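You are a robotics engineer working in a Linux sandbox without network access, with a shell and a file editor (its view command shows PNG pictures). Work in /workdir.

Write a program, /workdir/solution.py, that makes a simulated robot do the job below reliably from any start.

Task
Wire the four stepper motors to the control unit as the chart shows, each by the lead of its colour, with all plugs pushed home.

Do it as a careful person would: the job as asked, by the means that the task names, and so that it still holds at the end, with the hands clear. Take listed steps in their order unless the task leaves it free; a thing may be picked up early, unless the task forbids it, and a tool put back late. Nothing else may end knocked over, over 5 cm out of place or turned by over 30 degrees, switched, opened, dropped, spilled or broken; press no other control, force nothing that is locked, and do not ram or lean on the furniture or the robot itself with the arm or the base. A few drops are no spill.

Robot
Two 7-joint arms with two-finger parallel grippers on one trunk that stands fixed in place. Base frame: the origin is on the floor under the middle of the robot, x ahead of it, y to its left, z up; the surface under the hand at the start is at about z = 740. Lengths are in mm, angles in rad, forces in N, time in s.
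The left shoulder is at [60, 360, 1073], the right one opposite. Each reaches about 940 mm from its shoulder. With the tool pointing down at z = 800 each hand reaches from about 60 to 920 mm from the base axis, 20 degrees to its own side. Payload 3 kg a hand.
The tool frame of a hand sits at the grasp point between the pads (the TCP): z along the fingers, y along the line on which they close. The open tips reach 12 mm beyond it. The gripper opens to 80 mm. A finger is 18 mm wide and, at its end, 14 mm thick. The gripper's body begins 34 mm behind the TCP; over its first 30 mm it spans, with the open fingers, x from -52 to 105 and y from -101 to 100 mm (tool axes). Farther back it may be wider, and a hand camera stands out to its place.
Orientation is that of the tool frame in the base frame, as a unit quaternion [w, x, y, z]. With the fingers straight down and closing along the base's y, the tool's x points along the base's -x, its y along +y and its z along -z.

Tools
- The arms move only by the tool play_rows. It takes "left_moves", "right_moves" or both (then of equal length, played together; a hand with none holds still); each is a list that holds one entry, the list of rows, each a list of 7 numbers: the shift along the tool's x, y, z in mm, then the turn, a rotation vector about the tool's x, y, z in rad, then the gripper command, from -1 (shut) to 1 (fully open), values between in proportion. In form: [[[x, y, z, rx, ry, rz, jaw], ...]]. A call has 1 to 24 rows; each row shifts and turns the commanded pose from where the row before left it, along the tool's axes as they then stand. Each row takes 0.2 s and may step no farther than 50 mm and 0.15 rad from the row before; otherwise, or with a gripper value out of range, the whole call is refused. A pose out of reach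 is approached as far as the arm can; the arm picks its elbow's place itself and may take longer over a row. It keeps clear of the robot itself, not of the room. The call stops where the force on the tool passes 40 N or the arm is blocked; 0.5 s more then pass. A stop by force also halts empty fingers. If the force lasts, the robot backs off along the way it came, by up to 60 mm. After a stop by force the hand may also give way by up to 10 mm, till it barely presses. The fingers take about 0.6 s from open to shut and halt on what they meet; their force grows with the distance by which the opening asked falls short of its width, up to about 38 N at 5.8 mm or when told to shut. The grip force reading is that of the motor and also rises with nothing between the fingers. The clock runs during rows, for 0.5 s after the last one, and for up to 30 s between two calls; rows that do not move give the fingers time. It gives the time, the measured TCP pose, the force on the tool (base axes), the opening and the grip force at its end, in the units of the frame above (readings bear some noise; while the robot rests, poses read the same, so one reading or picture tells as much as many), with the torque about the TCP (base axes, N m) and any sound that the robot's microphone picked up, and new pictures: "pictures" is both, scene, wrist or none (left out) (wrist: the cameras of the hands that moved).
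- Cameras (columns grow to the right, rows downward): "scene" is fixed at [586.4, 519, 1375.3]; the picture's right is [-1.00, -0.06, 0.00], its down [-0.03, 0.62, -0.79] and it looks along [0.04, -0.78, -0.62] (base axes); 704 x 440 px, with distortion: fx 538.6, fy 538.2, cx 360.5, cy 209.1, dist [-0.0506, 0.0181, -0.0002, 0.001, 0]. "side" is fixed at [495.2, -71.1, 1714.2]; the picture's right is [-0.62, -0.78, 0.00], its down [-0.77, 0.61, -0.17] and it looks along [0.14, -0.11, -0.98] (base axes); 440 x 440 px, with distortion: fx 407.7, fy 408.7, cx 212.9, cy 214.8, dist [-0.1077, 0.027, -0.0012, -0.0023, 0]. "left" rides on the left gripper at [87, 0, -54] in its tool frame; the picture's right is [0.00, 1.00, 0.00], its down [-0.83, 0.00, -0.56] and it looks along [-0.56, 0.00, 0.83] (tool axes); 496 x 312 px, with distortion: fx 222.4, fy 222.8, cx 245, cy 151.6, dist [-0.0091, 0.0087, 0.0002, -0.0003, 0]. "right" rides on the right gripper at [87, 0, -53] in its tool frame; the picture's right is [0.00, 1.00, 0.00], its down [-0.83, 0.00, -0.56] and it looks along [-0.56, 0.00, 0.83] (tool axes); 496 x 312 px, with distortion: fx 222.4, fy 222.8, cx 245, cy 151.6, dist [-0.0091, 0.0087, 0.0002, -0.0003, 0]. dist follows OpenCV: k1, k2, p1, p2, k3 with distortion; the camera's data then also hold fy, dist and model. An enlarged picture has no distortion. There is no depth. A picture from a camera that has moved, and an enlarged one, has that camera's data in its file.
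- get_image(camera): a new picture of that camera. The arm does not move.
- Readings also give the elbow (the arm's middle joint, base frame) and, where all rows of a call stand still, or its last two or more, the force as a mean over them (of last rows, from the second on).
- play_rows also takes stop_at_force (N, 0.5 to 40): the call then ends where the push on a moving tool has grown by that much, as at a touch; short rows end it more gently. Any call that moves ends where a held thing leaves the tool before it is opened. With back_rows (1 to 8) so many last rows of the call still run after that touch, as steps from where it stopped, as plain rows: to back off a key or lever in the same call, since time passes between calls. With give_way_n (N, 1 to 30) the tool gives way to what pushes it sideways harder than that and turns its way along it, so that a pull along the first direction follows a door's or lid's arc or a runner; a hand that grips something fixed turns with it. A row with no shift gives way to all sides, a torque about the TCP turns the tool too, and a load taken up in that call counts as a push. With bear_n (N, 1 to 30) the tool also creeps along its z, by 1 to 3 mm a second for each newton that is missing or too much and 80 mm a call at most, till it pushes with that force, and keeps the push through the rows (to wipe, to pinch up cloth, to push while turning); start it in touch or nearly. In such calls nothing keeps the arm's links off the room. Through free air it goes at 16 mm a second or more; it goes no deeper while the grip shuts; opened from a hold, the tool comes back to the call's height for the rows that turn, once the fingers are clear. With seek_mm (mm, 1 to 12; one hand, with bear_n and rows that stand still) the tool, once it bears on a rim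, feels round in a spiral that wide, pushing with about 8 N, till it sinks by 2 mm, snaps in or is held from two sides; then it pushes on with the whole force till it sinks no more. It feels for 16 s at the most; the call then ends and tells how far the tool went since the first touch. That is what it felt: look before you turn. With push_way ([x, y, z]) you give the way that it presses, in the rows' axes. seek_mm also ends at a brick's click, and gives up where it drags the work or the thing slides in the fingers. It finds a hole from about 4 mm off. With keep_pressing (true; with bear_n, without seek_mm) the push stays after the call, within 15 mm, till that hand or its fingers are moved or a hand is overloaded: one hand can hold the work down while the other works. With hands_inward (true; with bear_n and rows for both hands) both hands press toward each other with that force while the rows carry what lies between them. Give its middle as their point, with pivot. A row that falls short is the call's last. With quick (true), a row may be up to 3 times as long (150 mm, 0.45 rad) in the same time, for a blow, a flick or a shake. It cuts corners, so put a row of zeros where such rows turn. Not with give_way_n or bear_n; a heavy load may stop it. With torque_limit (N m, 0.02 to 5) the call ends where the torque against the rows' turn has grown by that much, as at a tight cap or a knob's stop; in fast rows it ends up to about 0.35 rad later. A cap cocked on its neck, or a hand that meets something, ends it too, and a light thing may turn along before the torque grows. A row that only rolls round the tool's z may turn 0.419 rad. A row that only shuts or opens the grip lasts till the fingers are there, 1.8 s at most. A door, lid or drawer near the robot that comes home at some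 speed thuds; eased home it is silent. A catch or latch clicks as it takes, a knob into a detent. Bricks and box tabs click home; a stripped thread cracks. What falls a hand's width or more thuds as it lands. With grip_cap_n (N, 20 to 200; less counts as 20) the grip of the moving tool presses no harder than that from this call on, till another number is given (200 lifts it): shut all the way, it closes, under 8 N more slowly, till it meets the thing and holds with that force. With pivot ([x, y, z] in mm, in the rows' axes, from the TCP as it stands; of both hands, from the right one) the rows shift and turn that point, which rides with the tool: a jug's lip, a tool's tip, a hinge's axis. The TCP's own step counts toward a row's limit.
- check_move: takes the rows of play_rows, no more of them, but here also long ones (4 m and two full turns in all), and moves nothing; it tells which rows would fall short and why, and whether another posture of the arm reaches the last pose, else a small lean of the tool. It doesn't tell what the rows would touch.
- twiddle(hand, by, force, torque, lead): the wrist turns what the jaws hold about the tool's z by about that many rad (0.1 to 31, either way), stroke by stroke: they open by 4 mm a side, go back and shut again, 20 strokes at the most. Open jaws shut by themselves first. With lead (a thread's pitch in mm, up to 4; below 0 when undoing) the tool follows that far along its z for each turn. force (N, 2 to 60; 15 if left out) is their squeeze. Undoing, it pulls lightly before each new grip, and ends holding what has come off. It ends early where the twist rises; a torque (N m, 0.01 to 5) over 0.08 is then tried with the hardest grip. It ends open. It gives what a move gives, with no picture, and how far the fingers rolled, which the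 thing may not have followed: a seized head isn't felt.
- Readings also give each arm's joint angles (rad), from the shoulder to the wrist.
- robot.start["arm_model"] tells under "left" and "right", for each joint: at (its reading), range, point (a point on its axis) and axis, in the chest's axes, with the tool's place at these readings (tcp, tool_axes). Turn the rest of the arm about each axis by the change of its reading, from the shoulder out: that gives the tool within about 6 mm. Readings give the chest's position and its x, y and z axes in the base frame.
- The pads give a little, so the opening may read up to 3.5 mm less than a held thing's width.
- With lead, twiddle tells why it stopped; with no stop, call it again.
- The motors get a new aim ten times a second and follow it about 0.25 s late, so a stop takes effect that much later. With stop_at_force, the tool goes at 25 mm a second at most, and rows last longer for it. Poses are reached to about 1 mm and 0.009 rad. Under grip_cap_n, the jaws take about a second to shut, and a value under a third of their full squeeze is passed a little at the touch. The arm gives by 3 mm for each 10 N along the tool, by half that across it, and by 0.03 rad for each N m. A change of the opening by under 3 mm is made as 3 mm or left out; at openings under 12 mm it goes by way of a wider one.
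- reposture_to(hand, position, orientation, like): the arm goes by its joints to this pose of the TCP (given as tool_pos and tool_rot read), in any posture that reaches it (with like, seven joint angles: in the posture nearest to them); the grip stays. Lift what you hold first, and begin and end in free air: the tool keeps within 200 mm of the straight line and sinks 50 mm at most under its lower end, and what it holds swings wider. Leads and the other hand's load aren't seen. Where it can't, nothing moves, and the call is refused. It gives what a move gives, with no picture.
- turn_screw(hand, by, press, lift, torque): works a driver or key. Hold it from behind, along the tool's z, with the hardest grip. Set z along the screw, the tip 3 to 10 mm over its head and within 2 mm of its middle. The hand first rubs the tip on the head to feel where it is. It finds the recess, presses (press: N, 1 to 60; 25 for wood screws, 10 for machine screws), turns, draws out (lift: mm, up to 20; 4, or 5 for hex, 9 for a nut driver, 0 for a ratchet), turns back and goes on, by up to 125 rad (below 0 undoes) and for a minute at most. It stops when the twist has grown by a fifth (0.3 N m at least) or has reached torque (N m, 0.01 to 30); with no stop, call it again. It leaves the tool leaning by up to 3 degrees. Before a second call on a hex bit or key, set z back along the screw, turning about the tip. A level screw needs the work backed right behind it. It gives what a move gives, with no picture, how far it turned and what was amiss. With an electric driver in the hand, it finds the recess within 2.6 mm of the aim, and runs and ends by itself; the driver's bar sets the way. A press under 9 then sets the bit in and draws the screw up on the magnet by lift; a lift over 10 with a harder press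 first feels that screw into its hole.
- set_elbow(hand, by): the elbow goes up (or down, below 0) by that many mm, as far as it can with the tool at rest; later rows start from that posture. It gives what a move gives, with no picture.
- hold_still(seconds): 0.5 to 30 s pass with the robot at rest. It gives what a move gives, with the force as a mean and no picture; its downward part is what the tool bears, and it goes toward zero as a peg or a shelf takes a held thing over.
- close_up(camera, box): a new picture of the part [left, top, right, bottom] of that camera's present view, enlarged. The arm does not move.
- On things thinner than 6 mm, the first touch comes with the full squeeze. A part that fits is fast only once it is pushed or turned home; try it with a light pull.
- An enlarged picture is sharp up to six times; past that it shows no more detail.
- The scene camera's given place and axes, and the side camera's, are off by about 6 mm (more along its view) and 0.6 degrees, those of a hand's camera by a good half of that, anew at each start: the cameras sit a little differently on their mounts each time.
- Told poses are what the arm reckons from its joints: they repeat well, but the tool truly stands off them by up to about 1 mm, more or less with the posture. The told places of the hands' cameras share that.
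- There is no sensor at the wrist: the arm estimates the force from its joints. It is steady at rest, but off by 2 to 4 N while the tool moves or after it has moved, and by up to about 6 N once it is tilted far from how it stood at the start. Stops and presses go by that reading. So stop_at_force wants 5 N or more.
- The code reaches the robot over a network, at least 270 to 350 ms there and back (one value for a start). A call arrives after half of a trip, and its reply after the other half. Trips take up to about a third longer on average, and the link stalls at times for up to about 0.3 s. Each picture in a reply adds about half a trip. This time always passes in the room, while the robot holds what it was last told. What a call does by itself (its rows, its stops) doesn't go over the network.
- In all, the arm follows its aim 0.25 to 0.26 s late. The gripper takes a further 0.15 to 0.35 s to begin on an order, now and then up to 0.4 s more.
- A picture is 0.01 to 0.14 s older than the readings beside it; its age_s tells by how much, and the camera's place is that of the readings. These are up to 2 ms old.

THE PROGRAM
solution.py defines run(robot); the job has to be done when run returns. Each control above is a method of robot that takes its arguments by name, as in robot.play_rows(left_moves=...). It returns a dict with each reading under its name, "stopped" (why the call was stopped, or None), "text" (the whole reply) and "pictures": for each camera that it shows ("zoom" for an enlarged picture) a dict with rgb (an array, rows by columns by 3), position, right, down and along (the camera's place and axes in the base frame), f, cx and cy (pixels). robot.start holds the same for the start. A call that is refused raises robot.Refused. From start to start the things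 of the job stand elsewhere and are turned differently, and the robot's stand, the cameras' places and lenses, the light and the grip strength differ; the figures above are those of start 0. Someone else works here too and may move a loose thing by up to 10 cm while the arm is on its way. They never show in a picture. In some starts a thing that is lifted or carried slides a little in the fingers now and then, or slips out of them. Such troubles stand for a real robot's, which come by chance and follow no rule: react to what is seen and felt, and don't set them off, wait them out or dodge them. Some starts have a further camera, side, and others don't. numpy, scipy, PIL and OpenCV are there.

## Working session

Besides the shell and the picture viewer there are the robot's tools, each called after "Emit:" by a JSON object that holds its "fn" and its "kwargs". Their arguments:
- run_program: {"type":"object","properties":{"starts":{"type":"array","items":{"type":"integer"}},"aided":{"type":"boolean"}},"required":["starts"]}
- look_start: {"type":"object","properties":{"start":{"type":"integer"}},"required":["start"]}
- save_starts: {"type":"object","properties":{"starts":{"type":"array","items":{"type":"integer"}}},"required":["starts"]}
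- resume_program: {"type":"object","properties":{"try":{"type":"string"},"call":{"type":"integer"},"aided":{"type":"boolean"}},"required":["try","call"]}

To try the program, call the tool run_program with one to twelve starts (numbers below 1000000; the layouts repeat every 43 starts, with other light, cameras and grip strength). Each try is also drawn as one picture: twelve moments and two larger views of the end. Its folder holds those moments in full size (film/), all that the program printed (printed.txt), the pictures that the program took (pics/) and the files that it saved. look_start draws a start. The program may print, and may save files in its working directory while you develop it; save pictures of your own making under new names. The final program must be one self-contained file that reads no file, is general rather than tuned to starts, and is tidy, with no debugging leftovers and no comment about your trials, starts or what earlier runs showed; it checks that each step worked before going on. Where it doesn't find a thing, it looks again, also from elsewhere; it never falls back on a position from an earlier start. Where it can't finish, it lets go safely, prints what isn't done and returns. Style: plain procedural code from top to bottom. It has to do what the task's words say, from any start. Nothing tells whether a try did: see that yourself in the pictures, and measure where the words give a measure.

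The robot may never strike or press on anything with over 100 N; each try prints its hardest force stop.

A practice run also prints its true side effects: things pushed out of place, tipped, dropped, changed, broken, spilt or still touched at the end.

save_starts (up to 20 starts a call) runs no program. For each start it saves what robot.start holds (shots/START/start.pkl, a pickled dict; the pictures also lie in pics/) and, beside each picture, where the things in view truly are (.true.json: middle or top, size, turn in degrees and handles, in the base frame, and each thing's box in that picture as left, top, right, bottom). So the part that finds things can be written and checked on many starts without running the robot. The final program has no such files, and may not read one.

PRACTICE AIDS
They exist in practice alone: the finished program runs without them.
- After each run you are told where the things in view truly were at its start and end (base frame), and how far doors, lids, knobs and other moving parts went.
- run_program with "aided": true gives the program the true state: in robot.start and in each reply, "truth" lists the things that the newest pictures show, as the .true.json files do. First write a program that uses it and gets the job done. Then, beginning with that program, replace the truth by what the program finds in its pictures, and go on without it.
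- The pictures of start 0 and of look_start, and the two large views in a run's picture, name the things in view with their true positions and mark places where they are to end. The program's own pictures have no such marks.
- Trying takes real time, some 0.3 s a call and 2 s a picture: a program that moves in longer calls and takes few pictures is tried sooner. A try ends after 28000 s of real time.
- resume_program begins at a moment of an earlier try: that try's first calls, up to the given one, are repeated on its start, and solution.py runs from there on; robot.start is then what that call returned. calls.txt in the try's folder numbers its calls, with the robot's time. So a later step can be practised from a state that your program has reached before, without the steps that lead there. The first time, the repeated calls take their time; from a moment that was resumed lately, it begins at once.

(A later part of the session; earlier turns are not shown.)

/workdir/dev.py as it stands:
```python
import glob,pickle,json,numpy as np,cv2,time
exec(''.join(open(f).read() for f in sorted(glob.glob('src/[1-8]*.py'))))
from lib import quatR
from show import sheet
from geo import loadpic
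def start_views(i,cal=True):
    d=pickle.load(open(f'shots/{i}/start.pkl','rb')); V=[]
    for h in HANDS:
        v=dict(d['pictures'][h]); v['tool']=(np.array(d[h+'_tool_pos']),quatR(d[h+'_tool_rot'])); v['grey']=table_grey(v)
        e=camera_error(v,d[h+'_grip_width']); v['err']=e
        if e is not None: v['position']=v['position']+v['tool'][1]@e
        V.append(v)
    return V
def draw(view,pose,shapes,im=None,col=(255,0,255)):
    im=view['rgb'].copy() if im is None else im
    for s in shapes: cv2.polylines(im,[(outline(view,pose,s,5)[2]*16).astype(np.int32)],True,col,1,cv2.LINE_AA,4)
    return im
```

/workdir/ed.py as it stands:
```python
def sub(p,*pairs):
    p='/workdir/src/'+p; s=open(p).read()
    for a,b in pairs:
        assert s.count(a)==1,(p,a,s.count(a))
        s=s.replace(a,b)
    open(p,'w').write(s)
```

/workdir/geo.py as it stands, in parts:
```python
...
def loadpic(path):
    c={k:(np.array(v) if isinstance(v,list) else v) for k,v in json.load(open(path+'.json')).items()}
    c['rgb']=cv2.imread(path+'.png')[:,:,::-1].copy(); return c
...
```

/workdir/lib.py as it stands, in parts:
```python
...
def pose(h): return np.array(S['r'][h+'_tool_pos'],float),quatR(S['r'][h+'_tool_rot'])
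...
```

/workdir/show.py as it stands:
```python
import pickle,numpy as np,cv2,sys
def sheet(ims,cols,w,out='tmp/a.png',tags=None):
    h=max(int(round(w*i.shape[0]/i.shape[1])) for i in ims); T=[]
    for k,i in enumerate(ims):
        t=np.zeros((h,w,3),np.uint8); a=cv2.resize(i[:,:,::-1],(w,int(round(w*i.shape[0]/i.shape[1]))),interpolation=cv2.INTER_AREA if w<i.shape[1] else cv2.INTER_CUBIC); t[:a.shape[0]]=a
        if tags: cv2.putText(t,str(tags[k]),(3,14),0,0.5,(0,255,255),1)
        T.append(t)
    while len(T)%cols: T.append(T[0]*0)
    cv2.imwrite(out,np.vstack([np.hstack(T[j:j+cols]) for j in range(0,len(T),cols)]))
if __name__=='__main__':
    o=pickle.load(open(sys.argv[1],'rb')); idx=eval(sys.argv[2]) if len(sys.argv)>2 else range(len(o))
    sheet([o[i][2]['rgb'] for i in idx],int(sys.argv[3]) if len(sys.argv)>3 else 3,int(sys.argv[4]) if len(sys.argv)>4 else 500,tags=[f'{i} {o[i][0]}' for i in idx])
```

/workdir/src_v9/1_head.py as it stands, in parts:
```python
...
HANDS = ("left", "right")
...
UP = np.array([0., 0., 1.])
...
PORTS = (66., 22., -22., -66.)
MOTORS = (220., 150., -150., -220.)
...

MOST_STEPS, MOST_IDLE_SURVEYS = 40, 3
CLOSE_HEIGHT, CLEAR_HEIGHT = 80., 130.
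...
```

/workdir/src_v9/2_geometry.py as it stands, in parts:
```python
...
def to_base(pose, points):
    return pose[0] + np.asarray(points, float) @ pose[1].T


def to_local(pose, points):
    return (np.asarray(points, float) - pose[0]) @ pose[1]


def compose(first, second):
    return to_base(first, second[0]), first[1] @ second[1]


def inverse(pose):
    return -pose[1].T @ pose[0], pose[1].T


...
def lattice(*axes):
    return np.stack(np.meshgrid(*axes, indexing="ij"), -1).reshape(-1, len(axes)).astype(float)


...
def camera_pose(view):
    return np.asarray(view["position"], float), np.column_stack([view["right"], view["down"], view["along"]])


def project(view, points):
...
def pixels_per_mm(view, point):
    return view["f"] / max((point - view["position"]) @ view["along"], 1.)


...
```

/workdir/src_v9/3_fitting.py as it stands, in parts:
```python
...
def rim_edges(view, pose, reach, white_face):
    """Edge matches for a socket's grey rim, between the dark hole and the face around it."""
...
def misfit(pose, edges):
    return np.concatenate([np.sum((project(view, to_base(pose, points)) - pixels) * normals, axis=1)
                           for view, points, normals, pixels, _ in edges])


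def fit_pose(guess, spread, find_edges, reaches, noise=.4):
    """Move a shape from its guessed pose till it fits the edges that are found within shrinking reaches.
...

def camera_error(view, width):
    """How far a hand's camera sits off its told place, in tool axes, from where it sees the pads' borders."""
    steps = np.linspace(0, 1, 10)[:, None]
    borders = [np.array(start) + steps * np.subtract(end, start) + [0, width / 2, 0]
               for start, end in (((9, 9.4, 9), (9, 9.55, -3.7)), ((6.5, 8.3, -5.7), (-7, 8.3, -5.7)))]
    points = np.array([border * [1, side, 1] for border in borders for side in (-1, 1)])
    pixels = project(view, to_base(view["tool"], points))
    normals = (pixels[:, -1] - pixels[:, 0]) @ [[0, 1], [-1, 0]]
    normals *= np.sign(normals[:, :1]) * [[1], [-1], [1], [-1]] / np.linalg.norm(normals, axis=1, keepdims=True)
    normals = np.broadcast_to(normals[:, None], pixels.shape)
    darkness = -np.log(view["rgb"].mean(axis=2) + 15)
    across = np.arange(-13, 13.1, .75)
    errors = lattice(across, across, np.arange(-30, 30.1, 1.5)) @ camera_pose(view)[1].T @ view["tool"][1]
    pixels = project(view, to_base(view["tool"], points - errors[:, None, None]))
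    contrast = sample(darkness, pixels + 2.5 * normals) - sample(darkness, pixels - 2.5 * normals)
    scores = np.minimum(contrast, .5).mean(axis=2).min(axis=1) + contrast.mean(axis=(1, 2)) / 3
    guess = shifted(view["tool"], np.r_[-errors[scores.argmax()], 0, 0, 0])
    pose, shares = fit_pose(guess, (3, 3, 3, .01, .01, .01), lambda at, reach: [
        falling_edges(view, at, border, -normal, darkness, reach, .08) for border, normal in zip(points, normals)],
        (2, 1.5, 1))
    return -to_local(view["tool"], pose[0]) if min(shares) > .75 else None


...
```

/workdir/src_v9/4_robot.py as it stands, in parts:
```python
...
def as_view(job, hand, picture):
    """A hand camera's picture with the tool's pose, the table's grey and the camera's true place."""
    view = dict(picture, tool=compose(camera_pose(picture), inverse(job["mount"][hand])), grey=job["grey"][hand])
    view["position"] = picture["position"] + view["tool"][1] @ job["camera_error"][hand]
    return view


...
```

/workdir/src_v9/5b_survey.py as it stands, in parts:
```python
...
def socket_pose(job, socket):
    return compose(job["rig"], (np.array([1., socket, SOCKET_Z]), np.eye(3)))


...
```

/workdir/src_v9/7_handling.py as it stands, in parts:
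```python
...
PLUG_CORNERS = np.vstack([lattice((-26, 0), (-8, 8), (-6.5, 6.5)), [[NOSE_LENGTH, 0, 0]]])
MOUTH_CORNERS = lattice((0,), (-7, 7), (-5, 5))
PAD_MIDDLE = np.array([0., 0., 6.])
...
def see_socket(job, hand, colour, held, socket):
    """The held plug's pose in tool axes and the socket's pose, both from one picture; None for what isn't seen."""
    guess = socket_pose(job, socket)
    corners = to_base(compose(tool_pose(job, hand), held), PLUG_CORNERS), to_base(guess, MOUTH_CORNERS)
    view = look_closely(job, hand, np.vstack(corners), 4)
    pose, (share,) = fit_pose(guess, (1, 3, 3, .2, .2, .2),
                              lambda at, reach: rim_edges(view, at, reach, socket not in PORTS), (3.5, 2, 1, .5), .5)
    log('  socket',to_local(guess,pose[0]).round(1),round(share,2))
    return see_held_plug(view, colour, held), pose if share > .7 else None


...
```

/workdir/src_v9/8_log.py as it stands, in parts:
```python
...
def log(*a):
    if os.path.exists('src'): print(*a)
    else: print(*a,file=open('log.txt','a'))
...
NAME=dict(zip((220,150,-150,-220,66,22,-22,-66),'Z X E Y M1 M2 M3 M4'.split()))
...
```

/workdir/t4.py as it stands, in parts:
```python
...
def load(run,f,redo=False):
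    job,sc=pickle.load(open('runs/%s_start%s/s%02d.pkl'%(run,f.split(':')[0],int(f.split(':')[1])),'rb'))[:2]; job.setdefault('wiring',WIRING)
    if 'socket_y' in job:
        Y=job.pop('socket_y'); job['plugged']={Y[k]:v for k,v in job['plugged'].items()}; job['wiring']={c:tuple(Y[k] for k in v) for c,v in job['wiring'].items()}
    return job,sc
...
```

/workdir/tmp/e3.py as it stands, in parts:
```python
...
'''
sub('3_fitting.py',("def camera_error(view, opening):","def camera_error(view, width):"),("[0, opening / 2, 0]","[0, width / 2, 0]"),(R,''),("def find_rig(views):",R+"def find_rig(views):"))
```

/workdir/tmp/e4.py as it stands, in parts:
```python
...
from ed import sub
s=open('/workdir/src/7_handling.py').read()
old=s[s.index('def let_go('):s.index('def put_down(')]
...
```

```bash
cd /workdir && cat > tsock.py <<'EOF'
# offline: socket fits on all sighting pictures
import sys,glob,os,pickle
from dev import *
def sightings(r):
    job,_=pickle.load(open(r+'/s00.pkl','rb'))
    for p in sorted(glob.glob(r+'/pics/*_zoom.json'),key=lambda p:int(os.path.basename(p).split('_')[0])):
        c={k:(np.array(v) if isinstance(v,list) else v) for k,v in json.load(open(p)).items()}
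        if 'position' not in c: continue
        best=None
        for hand in HANDS:
            tool=compose(camera_pose(c),inverse(job['mount'][hand]))
            x,y,z=to_local(job['rig'],tool[0])
            s=min(PORTS+MOTORS,key=lambda s:abs(s-y))
            if -50<x<-30 and 25<z<52 and abs(s-y)<5:
                if hand==('left' if s>0 else 'right'): best=(hand,s)
        if best:
            yield job,p,best[1],as_view(job,best[0],loadpic(p[:-5]))
if __name__=='__main__':
  for r in sys.argv[1:]:
    out=[]
    for job,p,s,v in sightings(r):
        guess=socket_pose(job,s); res=[]
        for dz in (0,3,-3,6,-6):
            g=(guess[0]+dz*UP,guess[1])
            pose,(share,)=fit_pose(g,(1,3,3,.2,.2,.2),lambda at,reach:rim_edges(v,at,reach,s not in PORTS),(3.5,2,1,.5),.5)
            res.append('%s %.2f'%(to_local(guess,pose[0]).round(1),share))
            if share>.9: break
        if len(res)>1: print(r[5:],os.path.basename(p)[:4],NAME[s],' | '.join(res))
        else: out.append(to_local(guess,pose[0])[2].round(1))
    print(r,'first-try z',*out)
EOF
OMP_NUM_THREADS=1 python3 tsock.py runs/047_start251 runs/043_start230 runs/047_start252 runs/047_start271
```

```text
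047_start251 084_ M2 [-0.1  1.7 -2.6] 0.27 | [ 0.6 -0.   4.1] 0.25 | [ 0.   1.7 -2.7] 0.27 | [ 0.5 -0.   4.1] 0.25 | [ 0.   1.6 -5.3] 0.42
047_start251 124_ Y [1.8 0.1 1.7] 0.50 | [1.5 0.3 1.7] 0.50 | [ 0.3 -0.1 -3.6] 0.12 | [0.6 0.2 5.2] 0.38 | [ 0.3 -0.2 -4.2] 0.10
047_start251 126_ Y [1.6 0.1 1.6] 0.50 | [1.7 0.  1.6] 0.25 | [ 0.3 -0.3 -2.9] 0.17 | [ 0.7 -0.3  2.1] 0.50 | [-0.   0.  -7.8] 0.21
047_start251 128_ Y [1.7 0.1 1.9] 0.50 | [1.5 0.2 1.9] 0.50 | [ 0.3  0.  -4.1] 0.04 | [0.4 0.3 4.7] 0.42 | [ 0.3 -0.3 -4. ] 0.12
047_start251 130_ Y [ 1.7 -0.   1.6] 0.50 | [ 1.8 -0.   1.6] 0.50 | [ 0.4  0.2 -2.3] 0.21 | [ 1.7 -0.1  2. ] 0.54 | [ 0.1 -0.4 -6.2] 0.06
047_start251 133_ Y [1.7 0.1 1.7] 0.50 | [1.7 0.1 1.7] 0.50 | [-0.  -0.2 -5.7] 0.23 | [1.7 0.1 2. ] 0.50 | [ 0.1 -0.2 -5.7] 0.25
047_start251 167_ Y [2.  0.1 2. ] 0.50 | [2. 0. 2.] 0.50 | [ 0.1 -0.4 -3.2] 0.21 | [2.2 0.  2. ] 0.75 | [ 0.3 -0.3 -3.3] 0.19
047_start251 169_ Y [1.1 0.1 2.6] 0.50 | [1.  0.1 2.7] 0.40 | [ 0.1 -0.2 -4.3] 0.17 | [0.6 0.3 6.5] 0.46 | [-0.1  2.  -7.9] 0.15
047_start251 172_ Y [2.  0.2 2.1] 0.46 | [1.9 0.1 2.2] 0.44 | [ 0.5 -0.1 -0.5] 0.21 | [2.2 0.1 2.2] 0.73 | [-0.  3. -6.] 0.04
047_start251 174_ Y [0.8 0.1 2.5] 0.50 | [0.7 0.1 2.5] 0.50 | [ 0.5  0.1 -1.1] 0.19 | [0.5 0.1 2.6] 0.50 | [-0.1  2.1 -9. ] 0.27
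047_start251 176_ Y [1.8 0.1 2.3] 0.50 | [1.7 0.1 2.3] 0.50 | [ 0.1 -0.  -4.5] 0.27 | [1.9 0.1 2.3] 0.54 | [ 0.   3.7 -4.5] 0.21
047_start251 209_ Y [ 0.6  0.3 -0. ] 0.15 | [2.1 0.4 3.3] 0.69 | [ 0.  -0.  -4.2] 0.15 | [1.7 0.4 3.6] 0.50 | [-0.   2.8 -5.9] 0.23
047_start251 211_ Y [ 0.7  0.3 -0. ] 0.17 | [0.7 0.4 3.7] 0.54 | [ 0.2 -0.  -3.1] 0.08 | [0.7 0.4 3.7] 0.52 | [-0.   3.4 -6. ] 0.06
047_start251 213_ Y [2.2 0.3 2.9] 0.67 | [2.1 0.3 3. ] 0.65 | [-0.1  0.  -4.9] 0.19 | [1.6 0.4 3.4] 0.50 | [ 0.   2.3 -5. ] 0.17
047_start251 215_ Y [0.7 0.3 3.6] 0.50 | [0.5 0.3 3.7] 0.50 | [ 0.2  0.4 -3.1] 0.10 | [0.5 0.3 3.7] 0.50 | [ 0.3  0.4 -3.2] 0.10
047_start251 217_ Y [0.9 0.4 1.5] 0.23 | [1.  0.4 3.9] 0.50 | [-0.1 -0.1 -4.3] 0.10 | [0.7 0.5 4. ] 0.50 | [-0.2  2.4 -8.3] 0.19
047_start251 250_ Y [1.8 0.1 2.1] 0.50 | [1.7 0.1 2.1] 0.50 | [ 0.2 -0.  -3. ] 0.10 | [2.  0.1 2.2] 0.71 | [ 0.   0.6 -6. ] 0.02
047_start251 252_ Y [0.9 0.1 2.3] 0.50 | [0.7 0.  2.3] 0.50 | [ 0.1 -0.  -4.8] 0.15 | [ 0.5 -0.   5.4] 0.46 | [-0.1 -0.  -8. ] 0.19
047_start251 254_ Y [1.9 0.1 2.1] 0.50 | [1.9 0.  2.1] 0.42 | [ 0.6  0.2 -0.8] 0.19 | [ 2.  -0.1  2.3] 0.50 | [-0.   3.9 -6. ] 0.06
047_start251 256_ Y [ 0.8 -0.   2.5] 0.50 | [ 0.7 -0.   2.5] 0.50 | [ 0.1 -0.1 -4.6] 0.12 | [ 0.5 -0.1  2.5] 0.50 | [ 0.1 -0.1 -5. ] 0.08
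047_start251 259_ Y [1.8 0.1 2. ] 0.50 | [1.8 0.2 2. ] 0.50 | [-0.2  0.6 -5.4] 0.31 | [0.4 0.5 6.1] 0.42 | [-0.1  0.6 -5.4] 0.31
047_start251 290_ Y [ 1.7 -0.   1.7] 0.50 | [ 1.7 -0.   1.7] 0.50 | [ 0.3  0.4 -3.6] 0.12 | [ 0.3 -0.2  4.3] 0.42 | [ 0.3  0.4 -3.6] 0.12
047_start251 292_ Y [1.7 0.1 1.7] 0.50 | [ 1.8 -0.1  1.7] 0.52 | [ 0.3 -0.  -4.4] 0.02 | [ 1.7 -0.1  1.9] 0.50 | [-0. -0. -8.] 0.21
047_start251 294_ Y [ 1.5 -0.   1.6] 0.50 | [ 1.6 -0.   1.6] 0.50 | [ 0.2  0.5 -3. ] 0.08 | [ 0.4 -0.1  4.6] 0.42 | [ 0.2  0.5 -4.8] 0.08
047_start251 296_ Y [1.7 0.1 1.3] 0.50 | [ 1.8 -0.1  1.3] 0.50 | [ 0.4 -0.2 -2.1] 0.21 | [ 0.4 -0.3  6. ] 0.15 | [ 0.2 -0.2 -7. ] 0.19
047_start251 298_ Y [1.7 0.  1.7] 0.50 | [1.7 0.  1.7] 0.50 | [ 0.1 -0.2 -5.2] 0.25 | [ 1.7 -0.   2. ] 0.50 | [ 0.   0.4 -5.1] 0.27
047_start251 329_ Y [1.5 0.1 2.2] 0.50 | [1.5 0.1 2.2] 0.50 | [ 0.1  0.1 -4.2] 0.08 | [1.8 0.1 2.2] 0.50 | [ 0.1  0.7 -4.2] 0.17
047_start251 331_ Y [0.7 0.5 2.6] 0.50 | [0.9 0.1 2.5] 0.50 | [ 0.1 -0.  -4.5] 0.25 | [ 0.7 -0.   6. ] 0.44 | [-0.1  0.  -8.2] 0.21
047_start251 333_ Y [1.8 0.1 2.2] 0.50 | [1.8 0.1 2.2] 0.50 | [ 0.3  0.  -3. ] 0.10 | [2.1 0.1 2.2] 0.71 | [-0.   1.9 -6. ] 0.02
047_start251 336_ Y [0.7 0.1 2.3] 0.50 | [0.6 0.1 2.3] 0.50 | [ 0.3  0.1 -2.4] 0.17 | [0.5 0.1 2.3] 0.50 | [ 0.1  0.1 -4.8] 0.17
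047_start251 338_ Y [1.9 0.1 1.9] 0.75 | [1.9 0.  1.9] 0.50 | [ 0.   0.3 -5.2] 0.25 | [ 0.5 -0.1  6.7] 0.35 | [ 0.1  0.4 -5.2] 0.25
047_start251 393_ M3 [ 0.2 -0.  -1.8] 0.33 | [-0.  -0.4  3. ] 0.02 | [ 0.2  0.  -1.8] 0.33 | [ 0. -0.  8.] 0.17 | [-0.1 -0.  -8.3] 0.17
runs/047_start251 first-try z 1.6 1.2 1.0 0.9 1.5
043_start230 042_ X [-1.   0.4 -0. ] 0.33 | [-0.   0.3  5.3] 0.04 | [-1.5  0.4 -3. ] 1.00
043_start230 195_ Z [-0.7  0.2  2. ] 0.50 | [-0.7  0.3  3.3] 0.46 | [-1.5  0.2 -2.8] 0.75 | [-0.8  0.3  3.3] 0.46 | [-1.4  0.2 -2.8] 0.75
043_start230 197_ Z [-0.9  0.5  0.4] 0.50 | [-0.7  0.5  1.9] 0.50 | [-1.8  0.5 -2.9] 1.00
043_start230 199_ Z [-0.9  0.3  2.3] 0.46 | [-1.1  0.3  2.3] 0.46 | [-1.5  0.3 -3. ] 0.75 | [-1.1  0.3  2.3] 0.46 | [-1.5  0.3 -3. ] 0.75
043_start230 201_ Z [-0.7  0.4  1.9] 0.50 | [-0.7  0.4  1.9] 0.50 | [-1.8  0.4 -2.9] 0.98
043_start230 203_ Z [-1.5  0.3  2. ] 0.60 | [-1.4  0.3  2. ] 0.62 | [-1.9  0.3 -2.7] 1.00
043_start230 235_ Z [-1.4  0.5  2.6] 0.58 | [-1.1  0.5  2.7] 0.52 | [-1.5  0.5 -2.9] 0.85 | [-1.   0.5  2.7] 0.56 | [-1.4  0.5 -2.9] 0.85
043_start230 237_ Z [-1.   0.4 -0.1] 0.60 | [-0.7  0.4  1.9] 0.50 | [-1.9  0.4 -2.9] 1.00
043_start230 240_ Z [0.  0.5 2. ] 0.52 | [-0.6  0.5  2.8] 0.62 | [-1.5  0.5 -2.7] 0.77 | [-0.7  0.5  2.8] 0.62 | [-1.4  0.5 -3.6] 0.71
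043_start230 242_ Z [-0.7  0.4  1.7] 0.50 | [-0.7  0.4  1.7] 0.50 | [-1.8  0.4 -3. ] 1.00
043_start230 244_ Z [-0.9  0.5  0.8] 0.52 | [-1.6  0.5  1.8] 0.58 | [-2.2  0.5 -3. ] 1.00
043_start230 338_ M2 [ 0.6 -0.8 -0. ] 0.17 | [ 0.  -0.   3.5] 0.25 | [ 1.  -0.8 -3. ] 0.33 | [-0.1 -0.   3.5] 0.25 | [ 0.9 -0.8 -6.7] 0.75
043_start230 410_ M1 [-0.9  0.2 -0. ] 0.35 | [-0.5  0.2  3. ] 0.19 | [-1.4  0.2 -3.2] 0.94
043_start230 472_ M4 [-0.9  0.1 -2.2] 0.75 | [-0.5  0.1  3. ] 0.21 | [-0.9  0.1 -2.2] 0.75 | [ 0.  -0.   7.4] 0.25 | [-0.6  0.1 -6. ] 0.33
runs/043_start230 first-try z -2.9 -2.2 1.1 -2.8 -2.3 -3.0
047_start252 152_ M2 [0.5 0.7 1.2] 0.15 | [ 0.1 -0.   5.7] 0.25 | [ 2.5  0.9 -4.7] 1.00
runs/047_start252 first-try z -1.2 -1.1 -1.1 -1.6 -1.3 -1.0 -1.3
047_start271 085_ M2 [ 0.2  0.5 -3.4] 0.44 | [ 0.2 -0.   6.5] 0.31 | [ 0.3  0.5 -3.4] 0.44 | [ 0.  -0.   6.5] 0.31 | [ 0.4  0.5 -3.4] 0.44
047_start271 229_ M3 [-0.   2.4  0. ] 0.19 | [-0.1  2.4  4.7] 0.38 | [ 0.   3.3 -5.2] 0.27 | [0.  2.4 4.7] 0.38 | [-0.  -0.  -5.2] 0.25
047_start271 230_ M3 [-0.   2.4  0.1] 0.17 | [-0.1  2.5  4.7] 0.35 | [ 0.   2.8 -5.2] 0.27 | [0.  2.5 4.7] 0.35 | [-0.   2.9 -5.2] 0.27
runs/047_start271 first-try z -1.5 -0.7 -1.1 0.3 -1.6 -1.1 -1.7
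```

```bash
cd /workdir && cat > tsock2.py <<'EOF'
from tsock import *
ims=[];tags=[]
for job,p,s,v in sightings(sys.argv[1]):
    if os.path.basename(p)[:3] not in sys.argv[2:]: continue
    guess=socket_pose(job,s)
    pose,(share,)=fit_pose(guess,(1,3,3,.2,.2,.2),lambda at,reach:rim_edges(v,at,reach,s not in PORTS),(3.5,2,1,.5),.5)
    for reach in (1.5,):
        (e,)=rim_edges(v,pose,reach,s not in PORTS)
        m=misfit(pose,[e]); print(os.path.basename(p),share,'scale',pixels_per_mm(v,pose[0]).round(1))
        for k in range(4): print('  ',e[4][12*k:12*k+12].astype(int),m[12*k:12*k+12].round(1))
    K=4; c=project(v,pose[0]).astype(int); x0,y0=max(c[0]-70,0),max(c[1]-55,0)
    im=cv2.resize(np.clip(v['rgb'][y0:y0+110,x0:x0+140]*1.5,0,255).astype(np.uint8),None,fx=K,fy=K,interpolation=cv2.INTER_CUBIC)
    im=cv2.copyMakeBorder(im,0,440-im.shape[0],0,560-im.shape[1],cv2.BORDER_CONSTANT)
    for q in project(v,to_base(pose,e[1])): cv2.circle(im,tuple(((q-[x0,y0]+.5)*K).astype(int)),2,(255,0,255),-1)
    for q,f in zip(e[3],e[4]): cv2.circle(im,tuple(((q-[x0,y0]+.5)*K).astype(int)),2,(0,255,0) if f else (255,0,0),-1)
    ims.append(im);tags.append(os.path.basename(p))
sheet(ims,3,500,tags=tags)
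EOF
OMP_NUM_THREADS=1 python3 tsock2.py runs/047_start251 124 130 167 172 213 250
```

```text
124_zoom.json 0.5 scale 6.2
   [1 1 1 1 1 1 1 1 1 1 1 1] [2.  2.  1.7 1.7 1.7 1.7 1.7 1.7 1.7 1.7 1.5 1.5]
   [1 1 1 1 1 1 1 1 1 1 1 1] [1.2 1.2 1.2 1.2 1.2 1.  1.  1.  1.  1.  1.  1. ]
   [1 1 1 1 1 1 1 1 1 1 1 1] [0.2 0.2 0.2 0.2 0.2 0.2 0.2 0.2 0.  0.  0.  0. ]
   [1 1 1 1 1 1 1 1 1 1 1 1] [2.  2.  2.3 2.  2.  2.  2.  2.  2.  2.  2.3 2.3]
130_zoom.json 0.5 scale 5.5
   [1 1 1 1 1 1 1 1 1 1 1 1] [1.7 1.7 1.7 1.7 1.7 1.7 1.7 1.7 1.7 1.7 1.7 1.7]
   [1 1 1 1 1 1 1 1 1 1 1 1] [0.7 0.7 0.7 0.7 0.7 0.7 0.7 0.7 0.7 0.5 0.5 0.5]
   [1 1 1 1 1 1 1 1 1 1 1 1] [0.2 0.2 0.2 0.2 0.2 0.2 0.2 0.2 0.2 0.  0.  0. ]
   [1 1 1 1 1 1 1 1 1 1 1 1] [2. 2. 2. 2. 2. 2. 2. 2. 2. 2. 2. 2.]
167_zoom.json 0.5 scale 5.9
   [1 1 1 1 1 1 1 1 1 1 1 1] [2.  1.7 1.7 1.7 1.7 1.7 1.7 1.7 1.7 1.7 1.7 1.7]
   [1 1 1 1 1 1 1 1 1 1 1 1] [0.7 0.7 0.7 0.7 0.7 0.7 0.7 0.7 0.7 0.7 0.7 0.7]
   [1 1 1 1 1 1 1 1 1 1 1 1] [0.2 0.2 0.2 0.2 0.2 0.2 0.  0.  0.  0.  0.2 0.2]
   [1 1 1 1 1 1 1 1 1 1 1 1] [1.8 1.8 1.8 1.8 1.8 1.8 1.8 1.5 1.8 1.8 1.8 1.8]
172_zoom.json 0.4583333333333333 scale 6.1
   [1 1 1 1 1 1 1 1 1 1 1 1] [1.7 1.5 1.5 1.5 1.5 1.5 1.5 1.5 1.5 1.5 1.2 1.5]
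   [1 1 1 1 1 1 1 1 1 1 1 1] [1.2 1.2 1.2 1.2 1.2 1.2 1.2 1.2 1.2 1.2 1.2 1.2]
   [1 1 1 1 1 1 1 1 1 1 1 1] [0.3 0.3 0.  0.3 0.3 0.3 0.3 0.  0.  0.  0.  0. ]
   [1 1 1 1 1 1 1 1 1 1 1 1] [1.7 2.  1.7 1.7 1.7 2.  2.  2.  2.  2.  2.  2. ]
213_zoom.json 0.6666666666666666 scale 5.3
   [1 1 1 1 1 1 1 1 1 1 1 1] [1.8 1.8 1.8 1.5 1.5 1.5 1.5 1.5 1.5 1.5 1.5 1.5]
   [1 1 1 1 1 1 1 1 1 1 1 1] [0.5 0.5 0.5 0.5 0.5 0.5 0.5 0.5 0.5 0.5 0.5 0.5]
   [1 1 1 1 1 1 1 1 1 1 1 1] [4.8 4.7 0.  0.3 0.3 0.3 0.3 0.3 0.5 0.8 0.8 0.5]
   [1 1 1 1 1 1 1 1 1 1 1 1] [1.  1.  1.  1.2 1.2 1.3 1.3 1.5 1.2 1.5 1.5 1.5]
250_zoom.json 0.5 scale 6.0
   [1 1 1 1 1 1 1 1 1 1 1 1] [0.8 0.8 0.5 0.8 0.8 0.5 0.5 0.5 0.5 0.5 0.5 0.5]
   [1 1 1 1 1 1 1 1 1 1 1 1] [2.3 2.3 2.3 2.2 2.2 2.2 2.2 2.2 2.2 2.2 2.2 2.2]
   [1 1 1 1 1 1 1 1 1 1 1 1] [0.3 0.3 0.3 0.3 0.3 0.3 0.  0.3 0.3 0.3 0.3 0. ]
   [1 1 1 1 1 1 1 1 1 1 1 1] [1.8 1.8 1.8 1.8 2.  2.  2.  2.  2.  2.  2.3 2.3]
```

View /workdir/tmp/a.png

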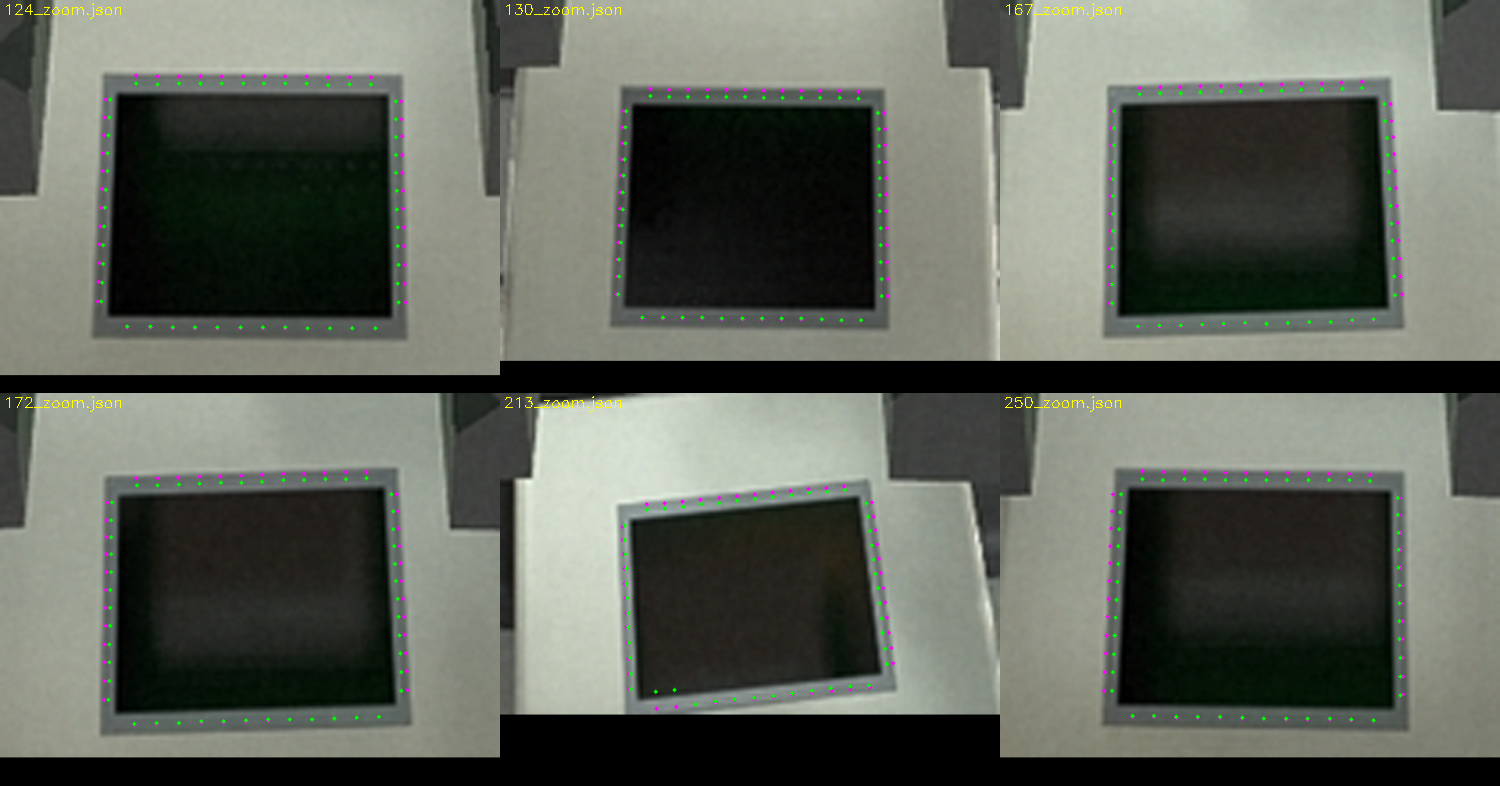

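Emit:
{"fn": "save_starts", "kwargs": {"starts": [251]}}

```text
shots/251: start.pkl, pics/000_scene.true.json, pics/000_right.true.json, pics/000_left.true.json, pics/000_side.true.json
```

```bash
cd /workdir && cat > tmp/rigs.py <<'EOF'
import sys,glob,pickle,numpy as np
for r in sys.argv[1:]:
    o=[]
    for f in sorted(glob.glob(r+'/s0[0-8].pkl'))[::2]:
        j,_=pickle.load(open(f,'rb')); R=j['rig'][1]
        o.append('%.1f,%.1f,%.1f|%.2f'%(*j['rig'][0],np.degrees(np.arctan2(R[1,0],R[0,0]))))
    print(r[5:],*o, [e.round(1) for e in j['camera_error'].values()])
EOF
python3 tmp/rigs.py runs/047_*; grep -E "socket|seated|DO plug" runs/047_start251/log.txt | tail -32; sed -n 240,297p src/5b_survey.py
```

```text
047_start251 782.7,-30.8,738.7|-1.47 782.7,-30.8,738.7|-1.47 782.7,-30.8,738.7|-1.47 782.7,-30.8,738.7|-1.47 782.7,-30.8,738.7|-1.47 [array([-1.1,  6.8,  1.6]), array([1.4, 1. , 3.9])]
047_start252 784.3,-130.0,741.5|-0.19 784.3,-130.0,741.5|-0.19 784.3,-130.0,741.5|-0.19 784.3,-130.0,741.5|-0.19 784.3,-130.0,741.5|-0.19 [array([-1.6, -1.1,  8.6]), array([ 1.9, -1.9,  3.6])]
047_start253 784.4,-29.2,740.8|-0.61 784.4,-29.2,740.8|-0.61 784.4,-29.2,740.8|-0.61 784.4,-29.2,740.8|-0.61 784.4,-29.2,740.8|-0.61 [array([-4. ,  2.3, -2.4]), array([ 7.6, -4.1, -2.3])]
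047_start254 783.4,-79.7,741.5|-0.08 783.4,-79.7,741.5|-0.08 783.4,-79.7,741.5|-0.08 783.4,-79.7,741.5|-0.08 783.4,-79.7,741.5|-0.08 [array([-1.6,  4.7, -2.8]), array([-4.7, -0.2,  4.1])]
047_start255 783.3,-30.5,741.8|0.08 783.3,-30.5,741.8|0.08 783.3,-30.5,741.8|0.08 783.3,-30.5,741.8|0.08 783.3,-30.5,741.8|0.08 [array([-0.2, -0.4,  5.5]), array([ 1.3, -0.3,  4.9])]
047_start256 783.2,-30.0,739.9|0.25 783.2,-30.0,739.9|0.25 783.2,-30.0,739.9|0.25 783.2,-30.0,739.9|0.25 783.2,-30.0,739.9|0.25 [array([-2.9, -2.8,  2. ]), array([ 1.9, -2.2, -6.3])]
047_start257 782.5,-30.4,740.8|-0.19 782.5,-30.4,740.8|-0.19 782.5,-30.4,740.8|-0.19 782.5,-30.4,740.8|-0.19 782.5,-30.4,740.8|-0.19 [array([ 3.6,  5. , -7.1]), array([ 0.6, -1. ,  0.9])]
047_start262 782.7,-29.5,742.3|0.75 782.7,-29.5,742.3|0.75 782.7,-29.5,742.3|0.75 782.7,-29.5,742.3|0.75 782.7,-29.5,742.3|0.75 [array([3.4, 1.9, 0. ]), array([ 0.5, -0.4, -0.6])]
047_start264 784.2,-31.1,742.3|-0.36 784.2,-31.1,742.3|-0.36 784.2,-31.1,742.3|-0.36 784.2,-31.1,742.3|-0.36 784.2,-31.1,742.3|-0.36 [array([-0.4, -0.7, -1.9]), array([-1.8,  4.2,  2.3])]
047_start267 784.4,-29.2,742.1|-0.27 784.4,-29.2,742.1|-0.27 784.4,-29.2,742.1|-0.27 784.4,-29.2,742.1|-0.27 784.4,-29.2,742.1|-0.27 [array([-5.5,  0.2,  5.8]), array([ 4.4, -1.8,  3.4])]
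047_start271 784.1,-31.4,741.5|0.21 784.1,-31.4,741.5|0.21 784.1,-31.4,741.5|0.21 784.1,-31.4,741.5|0.21 784.1,-31.4,741.5|0.21 [array([-1.7,  1.7,  3.9]), array([-1.7, -1.3,  1.5])]
047_start276 784.3,-30.5,742.0|0.04 784.3,-30.5,742.0|0.04 784.3,-30.5,742.0|0.04 784.3,-30.5,742.0|0.04 784.3,-30.5,742.0|0.04 [array([ 1. ,  0.4, -2.1]), array([ 5.7, -0.9, -7. ])]
  socket [1.7 0.  1.6] 0.5
DO plug green Y right 8.8 
  socket [1.5 0.1 2.2] 0.5
  socket [0.7 0.5 2.6] 0.5
  socket [1.8 0.1 2.2] 0.5
  socket [0.7 0.1 2.3] 0.5
  socket [1.9 0.1 1.9] 0.75
  seated [ 6.   0.7 -0.3] (9 -219 42|0 -3 -0) 0.77
DO plug blue Z left 19.9 
DO plug blue M3 left 24.1 
  socket [1.6 0.6 0.9] 1.0
  seated [-0.4  0.4  0.3] (2 -21 41|1 1 -0) 1.0
DO plug red X left 10.8 
  socket [-2.4  0.2  1.2] 1.0
  seated [-0.3  0.7 -0.2] (-2 151 41|0 1 -0) 1.0
DO plug blue Z left 5.1 
  socket [-2.7  0.3  1. ] 1.0
  seated [-1.8  0.1  0.3] (-4 220 41|1 0 0) 1.0
DO plug red M1 left 91.0 
  socket [-0.3  0.6  0.9] 1.0
  seated [-0.9  0.1  0.5] (-0 67 41|1 1 0) 1.0
DO plug yellow M4 right 92.0 
  socket [2.3 0.2 1.5] 1.0
  seated [ 1.1  0.7 -0.7] (4 -65 41|0 0 0) 1.0
  seated [-0.2  0.1  0.5] (2 -21 41|0 1 0) 1.0
  seated [-0.8  0.   0.5] (-0 67 41|1 1 0) 1.0
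  seated [-0.2  0.5 -0.1] (-2 151 41|1 -1 -0) 0.82
  seated [-2.2  0.1  0.1] (-4 220 41|1 0 0) 1.0
  seated [ 6.2  0.8 -0.4] (9 -219 41|-0 -4 -0) 0.78
  seated [ 2.2 -0.1 -1. ] (6 -150 41|3 -1 0) 1.0
  seated [ 0.9  0.6 -0.7] (4 -65 41|0 0 0) 1.0
  seated [ 0.4 -0.1 -0.6] (2 23 40|4 -0 -1) 1.0


def find_nuts(job, views, ends):
    """The middles of the blue levelling nuts that stand on the table, at half their height."""
    grid = np.arange(job["table_edge"], 0, 2.), np.arange(-480., 480, 2.)
    points = to_base(job["rig"], lattice(*grid, (NUT_HEIGHT / 2,))).reshape(*map(len, grid), 3)
    disc = np.hypot(*np.mgrid[-18:19:2, -18:19:2]) <= NUT_RADIUS
    cover = ndimage.convolve(mean_over_views(views, "blue", points + 3 * UP), disc / disc.sum(), mode="constant")
    middles = points[(cover > .76) & (cover == ndimage.maximum_filter(cover, 15))]
    return middles[distances(middles, [body_middle(end["plug"]) for end in ends if end["colour"] == "blue"]) > 20]


def read_scene(job, views):
    """The leads' cables by colour, their loose ends, those that lie under others or hang off, and the nuts."""
    if "paint" not in job:
        job["rig"] = refit_rig(views, job["rig"], (4, 3, 2)) or job["rig"]
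        read_table(job, views)
    for view in views:
        add_layers(job, view)
    account_for_seated(job, views)
    scene = {"views": views, "cables": {}, "ends": [], "overhangs": {}}
    for colour in LEADS:
        cable, ends = read_lead(job, views, colour)
        scene["ends"] += ends
        piece = overhang(job, views, colour) if len(ends) < len(free_sockets(job, colour)) else None
        if piece is not None:
            scene["overhangs"][colour] = piece
        if len(cable):
            scene["cables"][colour] = cable
    scene["nuts"] = find_nuts(job, views, scene["ends"])
    scene["covered"] = covered_leads(views, {colour: cable for colour, cable in scene["cables"].items()
                                             if len(free_sockets(job, colour)) == 2})
    return scene


def nuts_around(job, hand, place):
    """The nuts that a hand's camera shows from two sides of a place."""
    withdraw(job, hand)
    views = [look_from(job, {hand: (place + [0, aside, 190], FINGERS_DOWN)})[0] for aside in (-40, 40)]
    for view in views:
        add_layers(job, view)
    return find_nuts(job, views, [])


def plugs_seen(scene):
    return sum(end["seen"] for end in scene["ends"])


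def survey(job):
    """Find the leads. While a loose plug is missing, look again from other places."""
    scenes = []
    for stops in SURVEY_STOPS:
        scenes.append(read_scene(job, survey_views(job, stops)))
        if plugs_seen(scenes[-1]) + len(job["plugged"]) == 2 * len(LEADS):
            break
    return max(scenes, key=plugs_seen)
```

```bash
cd /workdir && cp -r src src_v9b_final && python3 - <<'EOF'
from ed import sub
sub('3_fitting.py',('''def camera_error(view, width):''','''def fit_socket(view, guess, white_face):
    """A socket's pose from its rim, also where it is deeper or higher than guessed, and the share that fits."""
    fits = []
    for ahead, up in itertools.product((0, 4, -4), (0, 3, -3)):
        pose, (share,) = fit_pose((to_base(guess, [ahead, 0, up]), guess[1]), (1, 3, 3, .2, .2, .2),
                                  lambda at, reach: rim_edges(view, at, reach, white_face), (3.5, 2, 1, .5), .5)
        fits.append((pose, share))
        if share > .9:
            break
    return max(fits, key=lambda fit: fit[1])


def camera_error(view, width):'''))
sub('7_handling.py',('''    pose, (share,) = fit_pose(guess, (1, 3, 3, .2, .2, .2),
                              lambda at, reach: rim_edges(view, at, reach, socket not in PORTS), (3.5, 2, 1, .5), .5)
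''','''    pose, share = fit_socket(view, guess, socket not in PORTS)
'''),('MOUTH_CORNERS = lattice((0,), (-7, 7), (-5, 5))','MOUTH_CORNERS = lattice((0,), (-7, 7), (-5, 8))'))
sub('1_head.py',('MOST_STEPS, MOST_IDLE_SURVEYS = 40, 3','MOST_STEPS, MOST_IDLE_SURVEYS = 60, 3'))
EOF
grep -n "close_up" runs/047_start251/calls.txt | head -3; cat runs/047_start251/pics/124_zoom.json; python3 -c "
import json
for t in json.load(open('shots/251/pics/000_scene.true.json')): 
    print(t) if 'unit' in str(t) or 'motor' in str(t) else None" | cut -c1-200 | head -8
```

```text
7:7 8.9 s close_up
8:8 9.5 s close_up
9:9 10.1 s close_up
{"position": [640.4, -248.8, 801.9], "right": [0.0084, 1.0, -0.0016], "down": [0.6143, -0.0039, 0.7891], "along": [0.789, -0.0076, -0.6143], "f": 747.7, "cx": 254.4, "cy": -183.6, "age_s": 0.027}
```

```bash
cd /workdir && cat > tsock3.py <<'EOF'
# old vs new socket fit on every logged sighting (hand and socket from the log)
import re
from tsock import *
INV={v:k for k,v in NAME.items()}
tot=chg=0
for r in sys.argv[1:]:
    job,_=pickle.load(open(r+'/s00.pkl','rb'))
    want=[]
    for l in open(r+'/log.txt'):
        if l.startswith('DO plug'): w=l.split(); cur=(INV[w[3]],w[4])
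        if l.startswith('  socket'): want.append((cur,np.array(re.search(r'\[(.*)\]',l).group(1).split(),float),float(l.split()[-1])))
    S=[(p,s) for _,p,s,v in sightings(r)]
    for (s,hand),off,sh in want:
        tot+=1
        if sh>.9: continue
        for p,s2 in S:
            if s2!=s: continue
            v=as_view(job,hand,loadpic(p[:-5])); guess=socket_pose(job,s)
            pose,(share,)=fit_pose(guess,(1,3,3,.2,.2,.2),lambda at,reach:rim_edges(v,at,reach,s not in PORTS),(3.5,2,1,.5),.5)
            if abs(to_local(guess,pose[0])-off).max()<.35 and abs(share-sh)<.13:
                t=time.time(); p2,s3=fit_socket(v,guess,s not in PORTS)
                print(r[5:],os.path.basename(p)[:3],NAME[s],off,sh,'->',to_local(guess,p2[0]).round(1),round(s3,2),'%.1fs'%(time.time()-t)); S.remove((p,s2)); break
print(tot)
EOF
OMP_NUM_THREADS=1 timeout 550 python3 tsock3.py runs/04[3-7]_* runs/039_*
```

```text
043_start230 042 X [-1.   0.4 -0. ] 0.33 -> [-1.5  0.4 -3. ] 1.0 0.0s
043_start230 195 Z [-0.7  0.2  2. ] 0.5 -> [-1.5  0.2 -2.8] 0.75 0.1s
043_start230 237 Z [-1.   0.5 -0.1] 0.62 -> [-1.9  0.4 -2.9] 1.0 0.0s
043_start230 199 Z [-0.9  0.3  2.3] 0.46 -> [-1.5  0.3 -3. ] 0.75 0.1s
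043_start230 201 Z [-0.7  0.4  1.9] 0.5 -> [-1.8  0.4 -2.9] 0.98 0.0s
043_start230 203 Z [-1.5  0.3  2. ] 0.6 -> [-1.9  0.3 -2.7] 1.0 0.0s
043_start230 235 Z [-1.4  0.5  2.6] 0.58 -> [-1.5  0.5 -2.9] 0.85 0.1s
043_start230 240 Z [0.  0.5 2. ] 0.52 -> [-1.5  0.5 -2.7] 0.77 0.1s
043_start230 242 Z [-0.7  0.4  1.7] 0.5 -> [-1.8  0.4 -3. ] 1.0 0.0s
043_start230 244 Z [-0.9  0.5  0.8] 0.52 -> [-2.2  0.5 -3. ] 1.0 0.0s
043_start230 338 M2 [-0.8 -0.  -2.5] 0.75 -> [-0.8 -0.  -2.5] 0.75 0.1s
043_start230 410 M1 [-0.8  0.2 -0. ] 0.33 -> [-1.4  0.2 -3.2] 0.94 0.0s
043_start230 472 M4 [-0.9  0.1 -2.2] 0.75 -> [-0.9  0.1 -2.2] 0.75 0.1s
043_start233 194 E [-0.2 -1.  -0.2] 0.83 -> [-0.2 -1.  -0.2] 0.83 0.1s
043_start234 237 Y [-1.3  1.1 -1.1] 0.85 -> [-3.3  1.2 -1. ] 0.88 0.1s
044_start401 315 Y [-1.9  0.2 -0.7] 0.88 -> [-3.4  0.3 -0.6] 0.94 0.1s
045_start530 630 M1 [-0.4 -0.1  0.4] 0.75 -> [-0.4 -0.1  0.4] 0.75 0.1s
045_start571 188 Y [ 0.8 -2.5 -0.5] 0.83 -> [ 0.7 -2.5 -0.5] 0.83 0.1s
046_start243 152 Y [0.7 0.4 0.4] 0.71 -> [3.7 0.5 0.4] 0.96 0.0s
046_start246 346 E [-0.2  1.  -1.2] 0.75 -> [-0.2  1.  -1.2] 0.75 0.1s
046_start249 307 Z [-0.7  1.5 -0.2] 0.75 -> [-0.7  1.5 -0.2] 0.75 0.1s
047_start251 124 Y [1.8 0.1 1.7] 0.42 -> [5.9 0.1 1.3] 1.0 0.1s
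047_start251 126 Y [1.6 0.1 1.6] 0.5 -> [5.9 0.  1.4] 1.0 0.1s
047_start251 128 Y [1.7 0.1 1.9] 0.5 -> [ 5.9 -0.   1.5] 1.0 0.1s
047_start251 130 Y [ 1.7 -0.   1.6] 0.5 -> [ 5.8 -0.1  1.5] 1.0 0.1s
047_start251 133 Y [1.6 0.  1.7] 0.5 -> [6.  0.2 1.4] 1.0 0.1s
047_start251 167 Y [2.  0.1 2. ] 0.5 -> [5.7 0.  1.3] 1.0 0.1s
047_start251 169 Y [1.1 0.1 2.6] 0.5 -> [5.2 0.1 1.7] 0.75 0.1s
047_start251 172 Y [2.  0.2 2.1] 0.46 -> [5.8 0.2 1.4] 1.0 0.1s
047_start251 174 Y [0.8 0.1 2.5] 0.5 -> [5.3 0.4 1.6] 0.75 0.1s
047_start251 176 Y [1.8 0.1 2.3] 0.5 -> [5.8 0.3 1.6] 1.0 0.1s
047_start251 209 Y [ 0.6  0.3 -0. ] 0.15 -> [5.5 0.4 1.8] 0.96 0.0s
047_start251 211 Y [ 0.7  0.3 -0. ] 0.17 -> [4.9 0.4 2. ] 0.71 0.1s
047_start251 213 Y [2.2 0.3 2.9] 0.67 -> [5.4 0.4 1.7] 0.96 0.1s
047_start251 215 Y [0.7 0.3 3.6] 0.5 -> [4.9 0.2 1.8] 0.69 0.1s
047_start251 217 Y [0.9 0.4 1.5] 0.23 -> [5.2 0.5 2. ] 0.75 0.1s
047_start251 250 Y [1.8 0.1 2.1] 0.5 -> [5.8 0.2 1.5] 1.0 0.1s
047_start251 252 Y [0.9 0.1 2.3] 0.5 -> [5.3 0.3 1.4] 0.75 0.1s
047_start251 254 Y [1.9 0.1 2.1] 0.5 -> [5.9 0.  1.5] 1.0 0.1s
047_start251 256 Y [ 0.8 -0.   2.5] 0.5 -> [5.3 0.2 1.6] 0.75 0.1s
047_start251 259 Y [1.8 0.1 2. ] 0.5 -> [5.8 0.3 1.4] 1.0 0.1s
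047_start251 290 Y [ 1.7 -0.   1.7] 0.5 -> [6.  0.1 1.4] 1.0 0.1s
047_start251 292 Y [1.7 0.1 1.7] 0.5 -> [ 5.9 -0.   1.5] 1.0 0.1s
047_start251 294 Y [ 1.5 -0.   1.6] 0.5 -> [6.1 0.1 1.2] 1.0 0.1s
047_start251 296 Y [1.7 0.1 1.3] 0.5 -> [ 5.8 -0.   1.1] 1.0 0.1s
047_start251 298 Y [1.7 0.  1.6] 0.5 -> [5.9 0.1 1.4] 1.0 0.1s
047_start251 329 Y [1.5 0.1 2.2] 0.5 -> [5.9 0.3 1.4] 1.0 0.1s
047_start251 331 Y [0.7 0.5 2.6] 0.5 -> [5.2 0.3 1.6] 0.75 0.1s
047_start251 333 Y [1.8 0.1 2.2] 0.5 -> [5.9 0.2 1.4] 1.0 0.1s
047_start251 336 Y [0.7 0.1 2.3] 0.5 -> [5.3 0.3 1.4] 0.75 0.1s
047_start251 338 Y [1.9 0.1 1.9] 0.75 -> [5.8 0.1 1.3] 1.0 0.1s
047_start271 229 M3 [-0.1 -0.   2.4] 0.25 -> [-0.1 -0.   2.4] 0.25 0.1s
047_start271 230 M3 [-0.1 -0.   2.5] 0.25 -> [-4.  -4.6  1.6] 0.35 0.1s
039_start208 048 E [ 0.3 -1.4  0.8] 0.75 -> [ 0.3 -1.4  0.8] 0.75 0.1s
039_start208 131 M2 [-0.5 -1.4  0.7] 0.75 -> [-0.5 -1.4  0.7] 0.75 0.1s
039_start208 360 M4 [-0.  -1.1  0.6] 0.75 -> [-0.  -1.1  0.6] 0.75 0.1s
039_start215 279 Z [0.2 1.4 2.5] 0.75 -> [0.2 1.4 2.5] 0.75 0.1s
039_start215 290 Z [0.6 1.4 2.4] 0.75 -> [0.6 1.4 2.4] 0.75 0.1s
615
```

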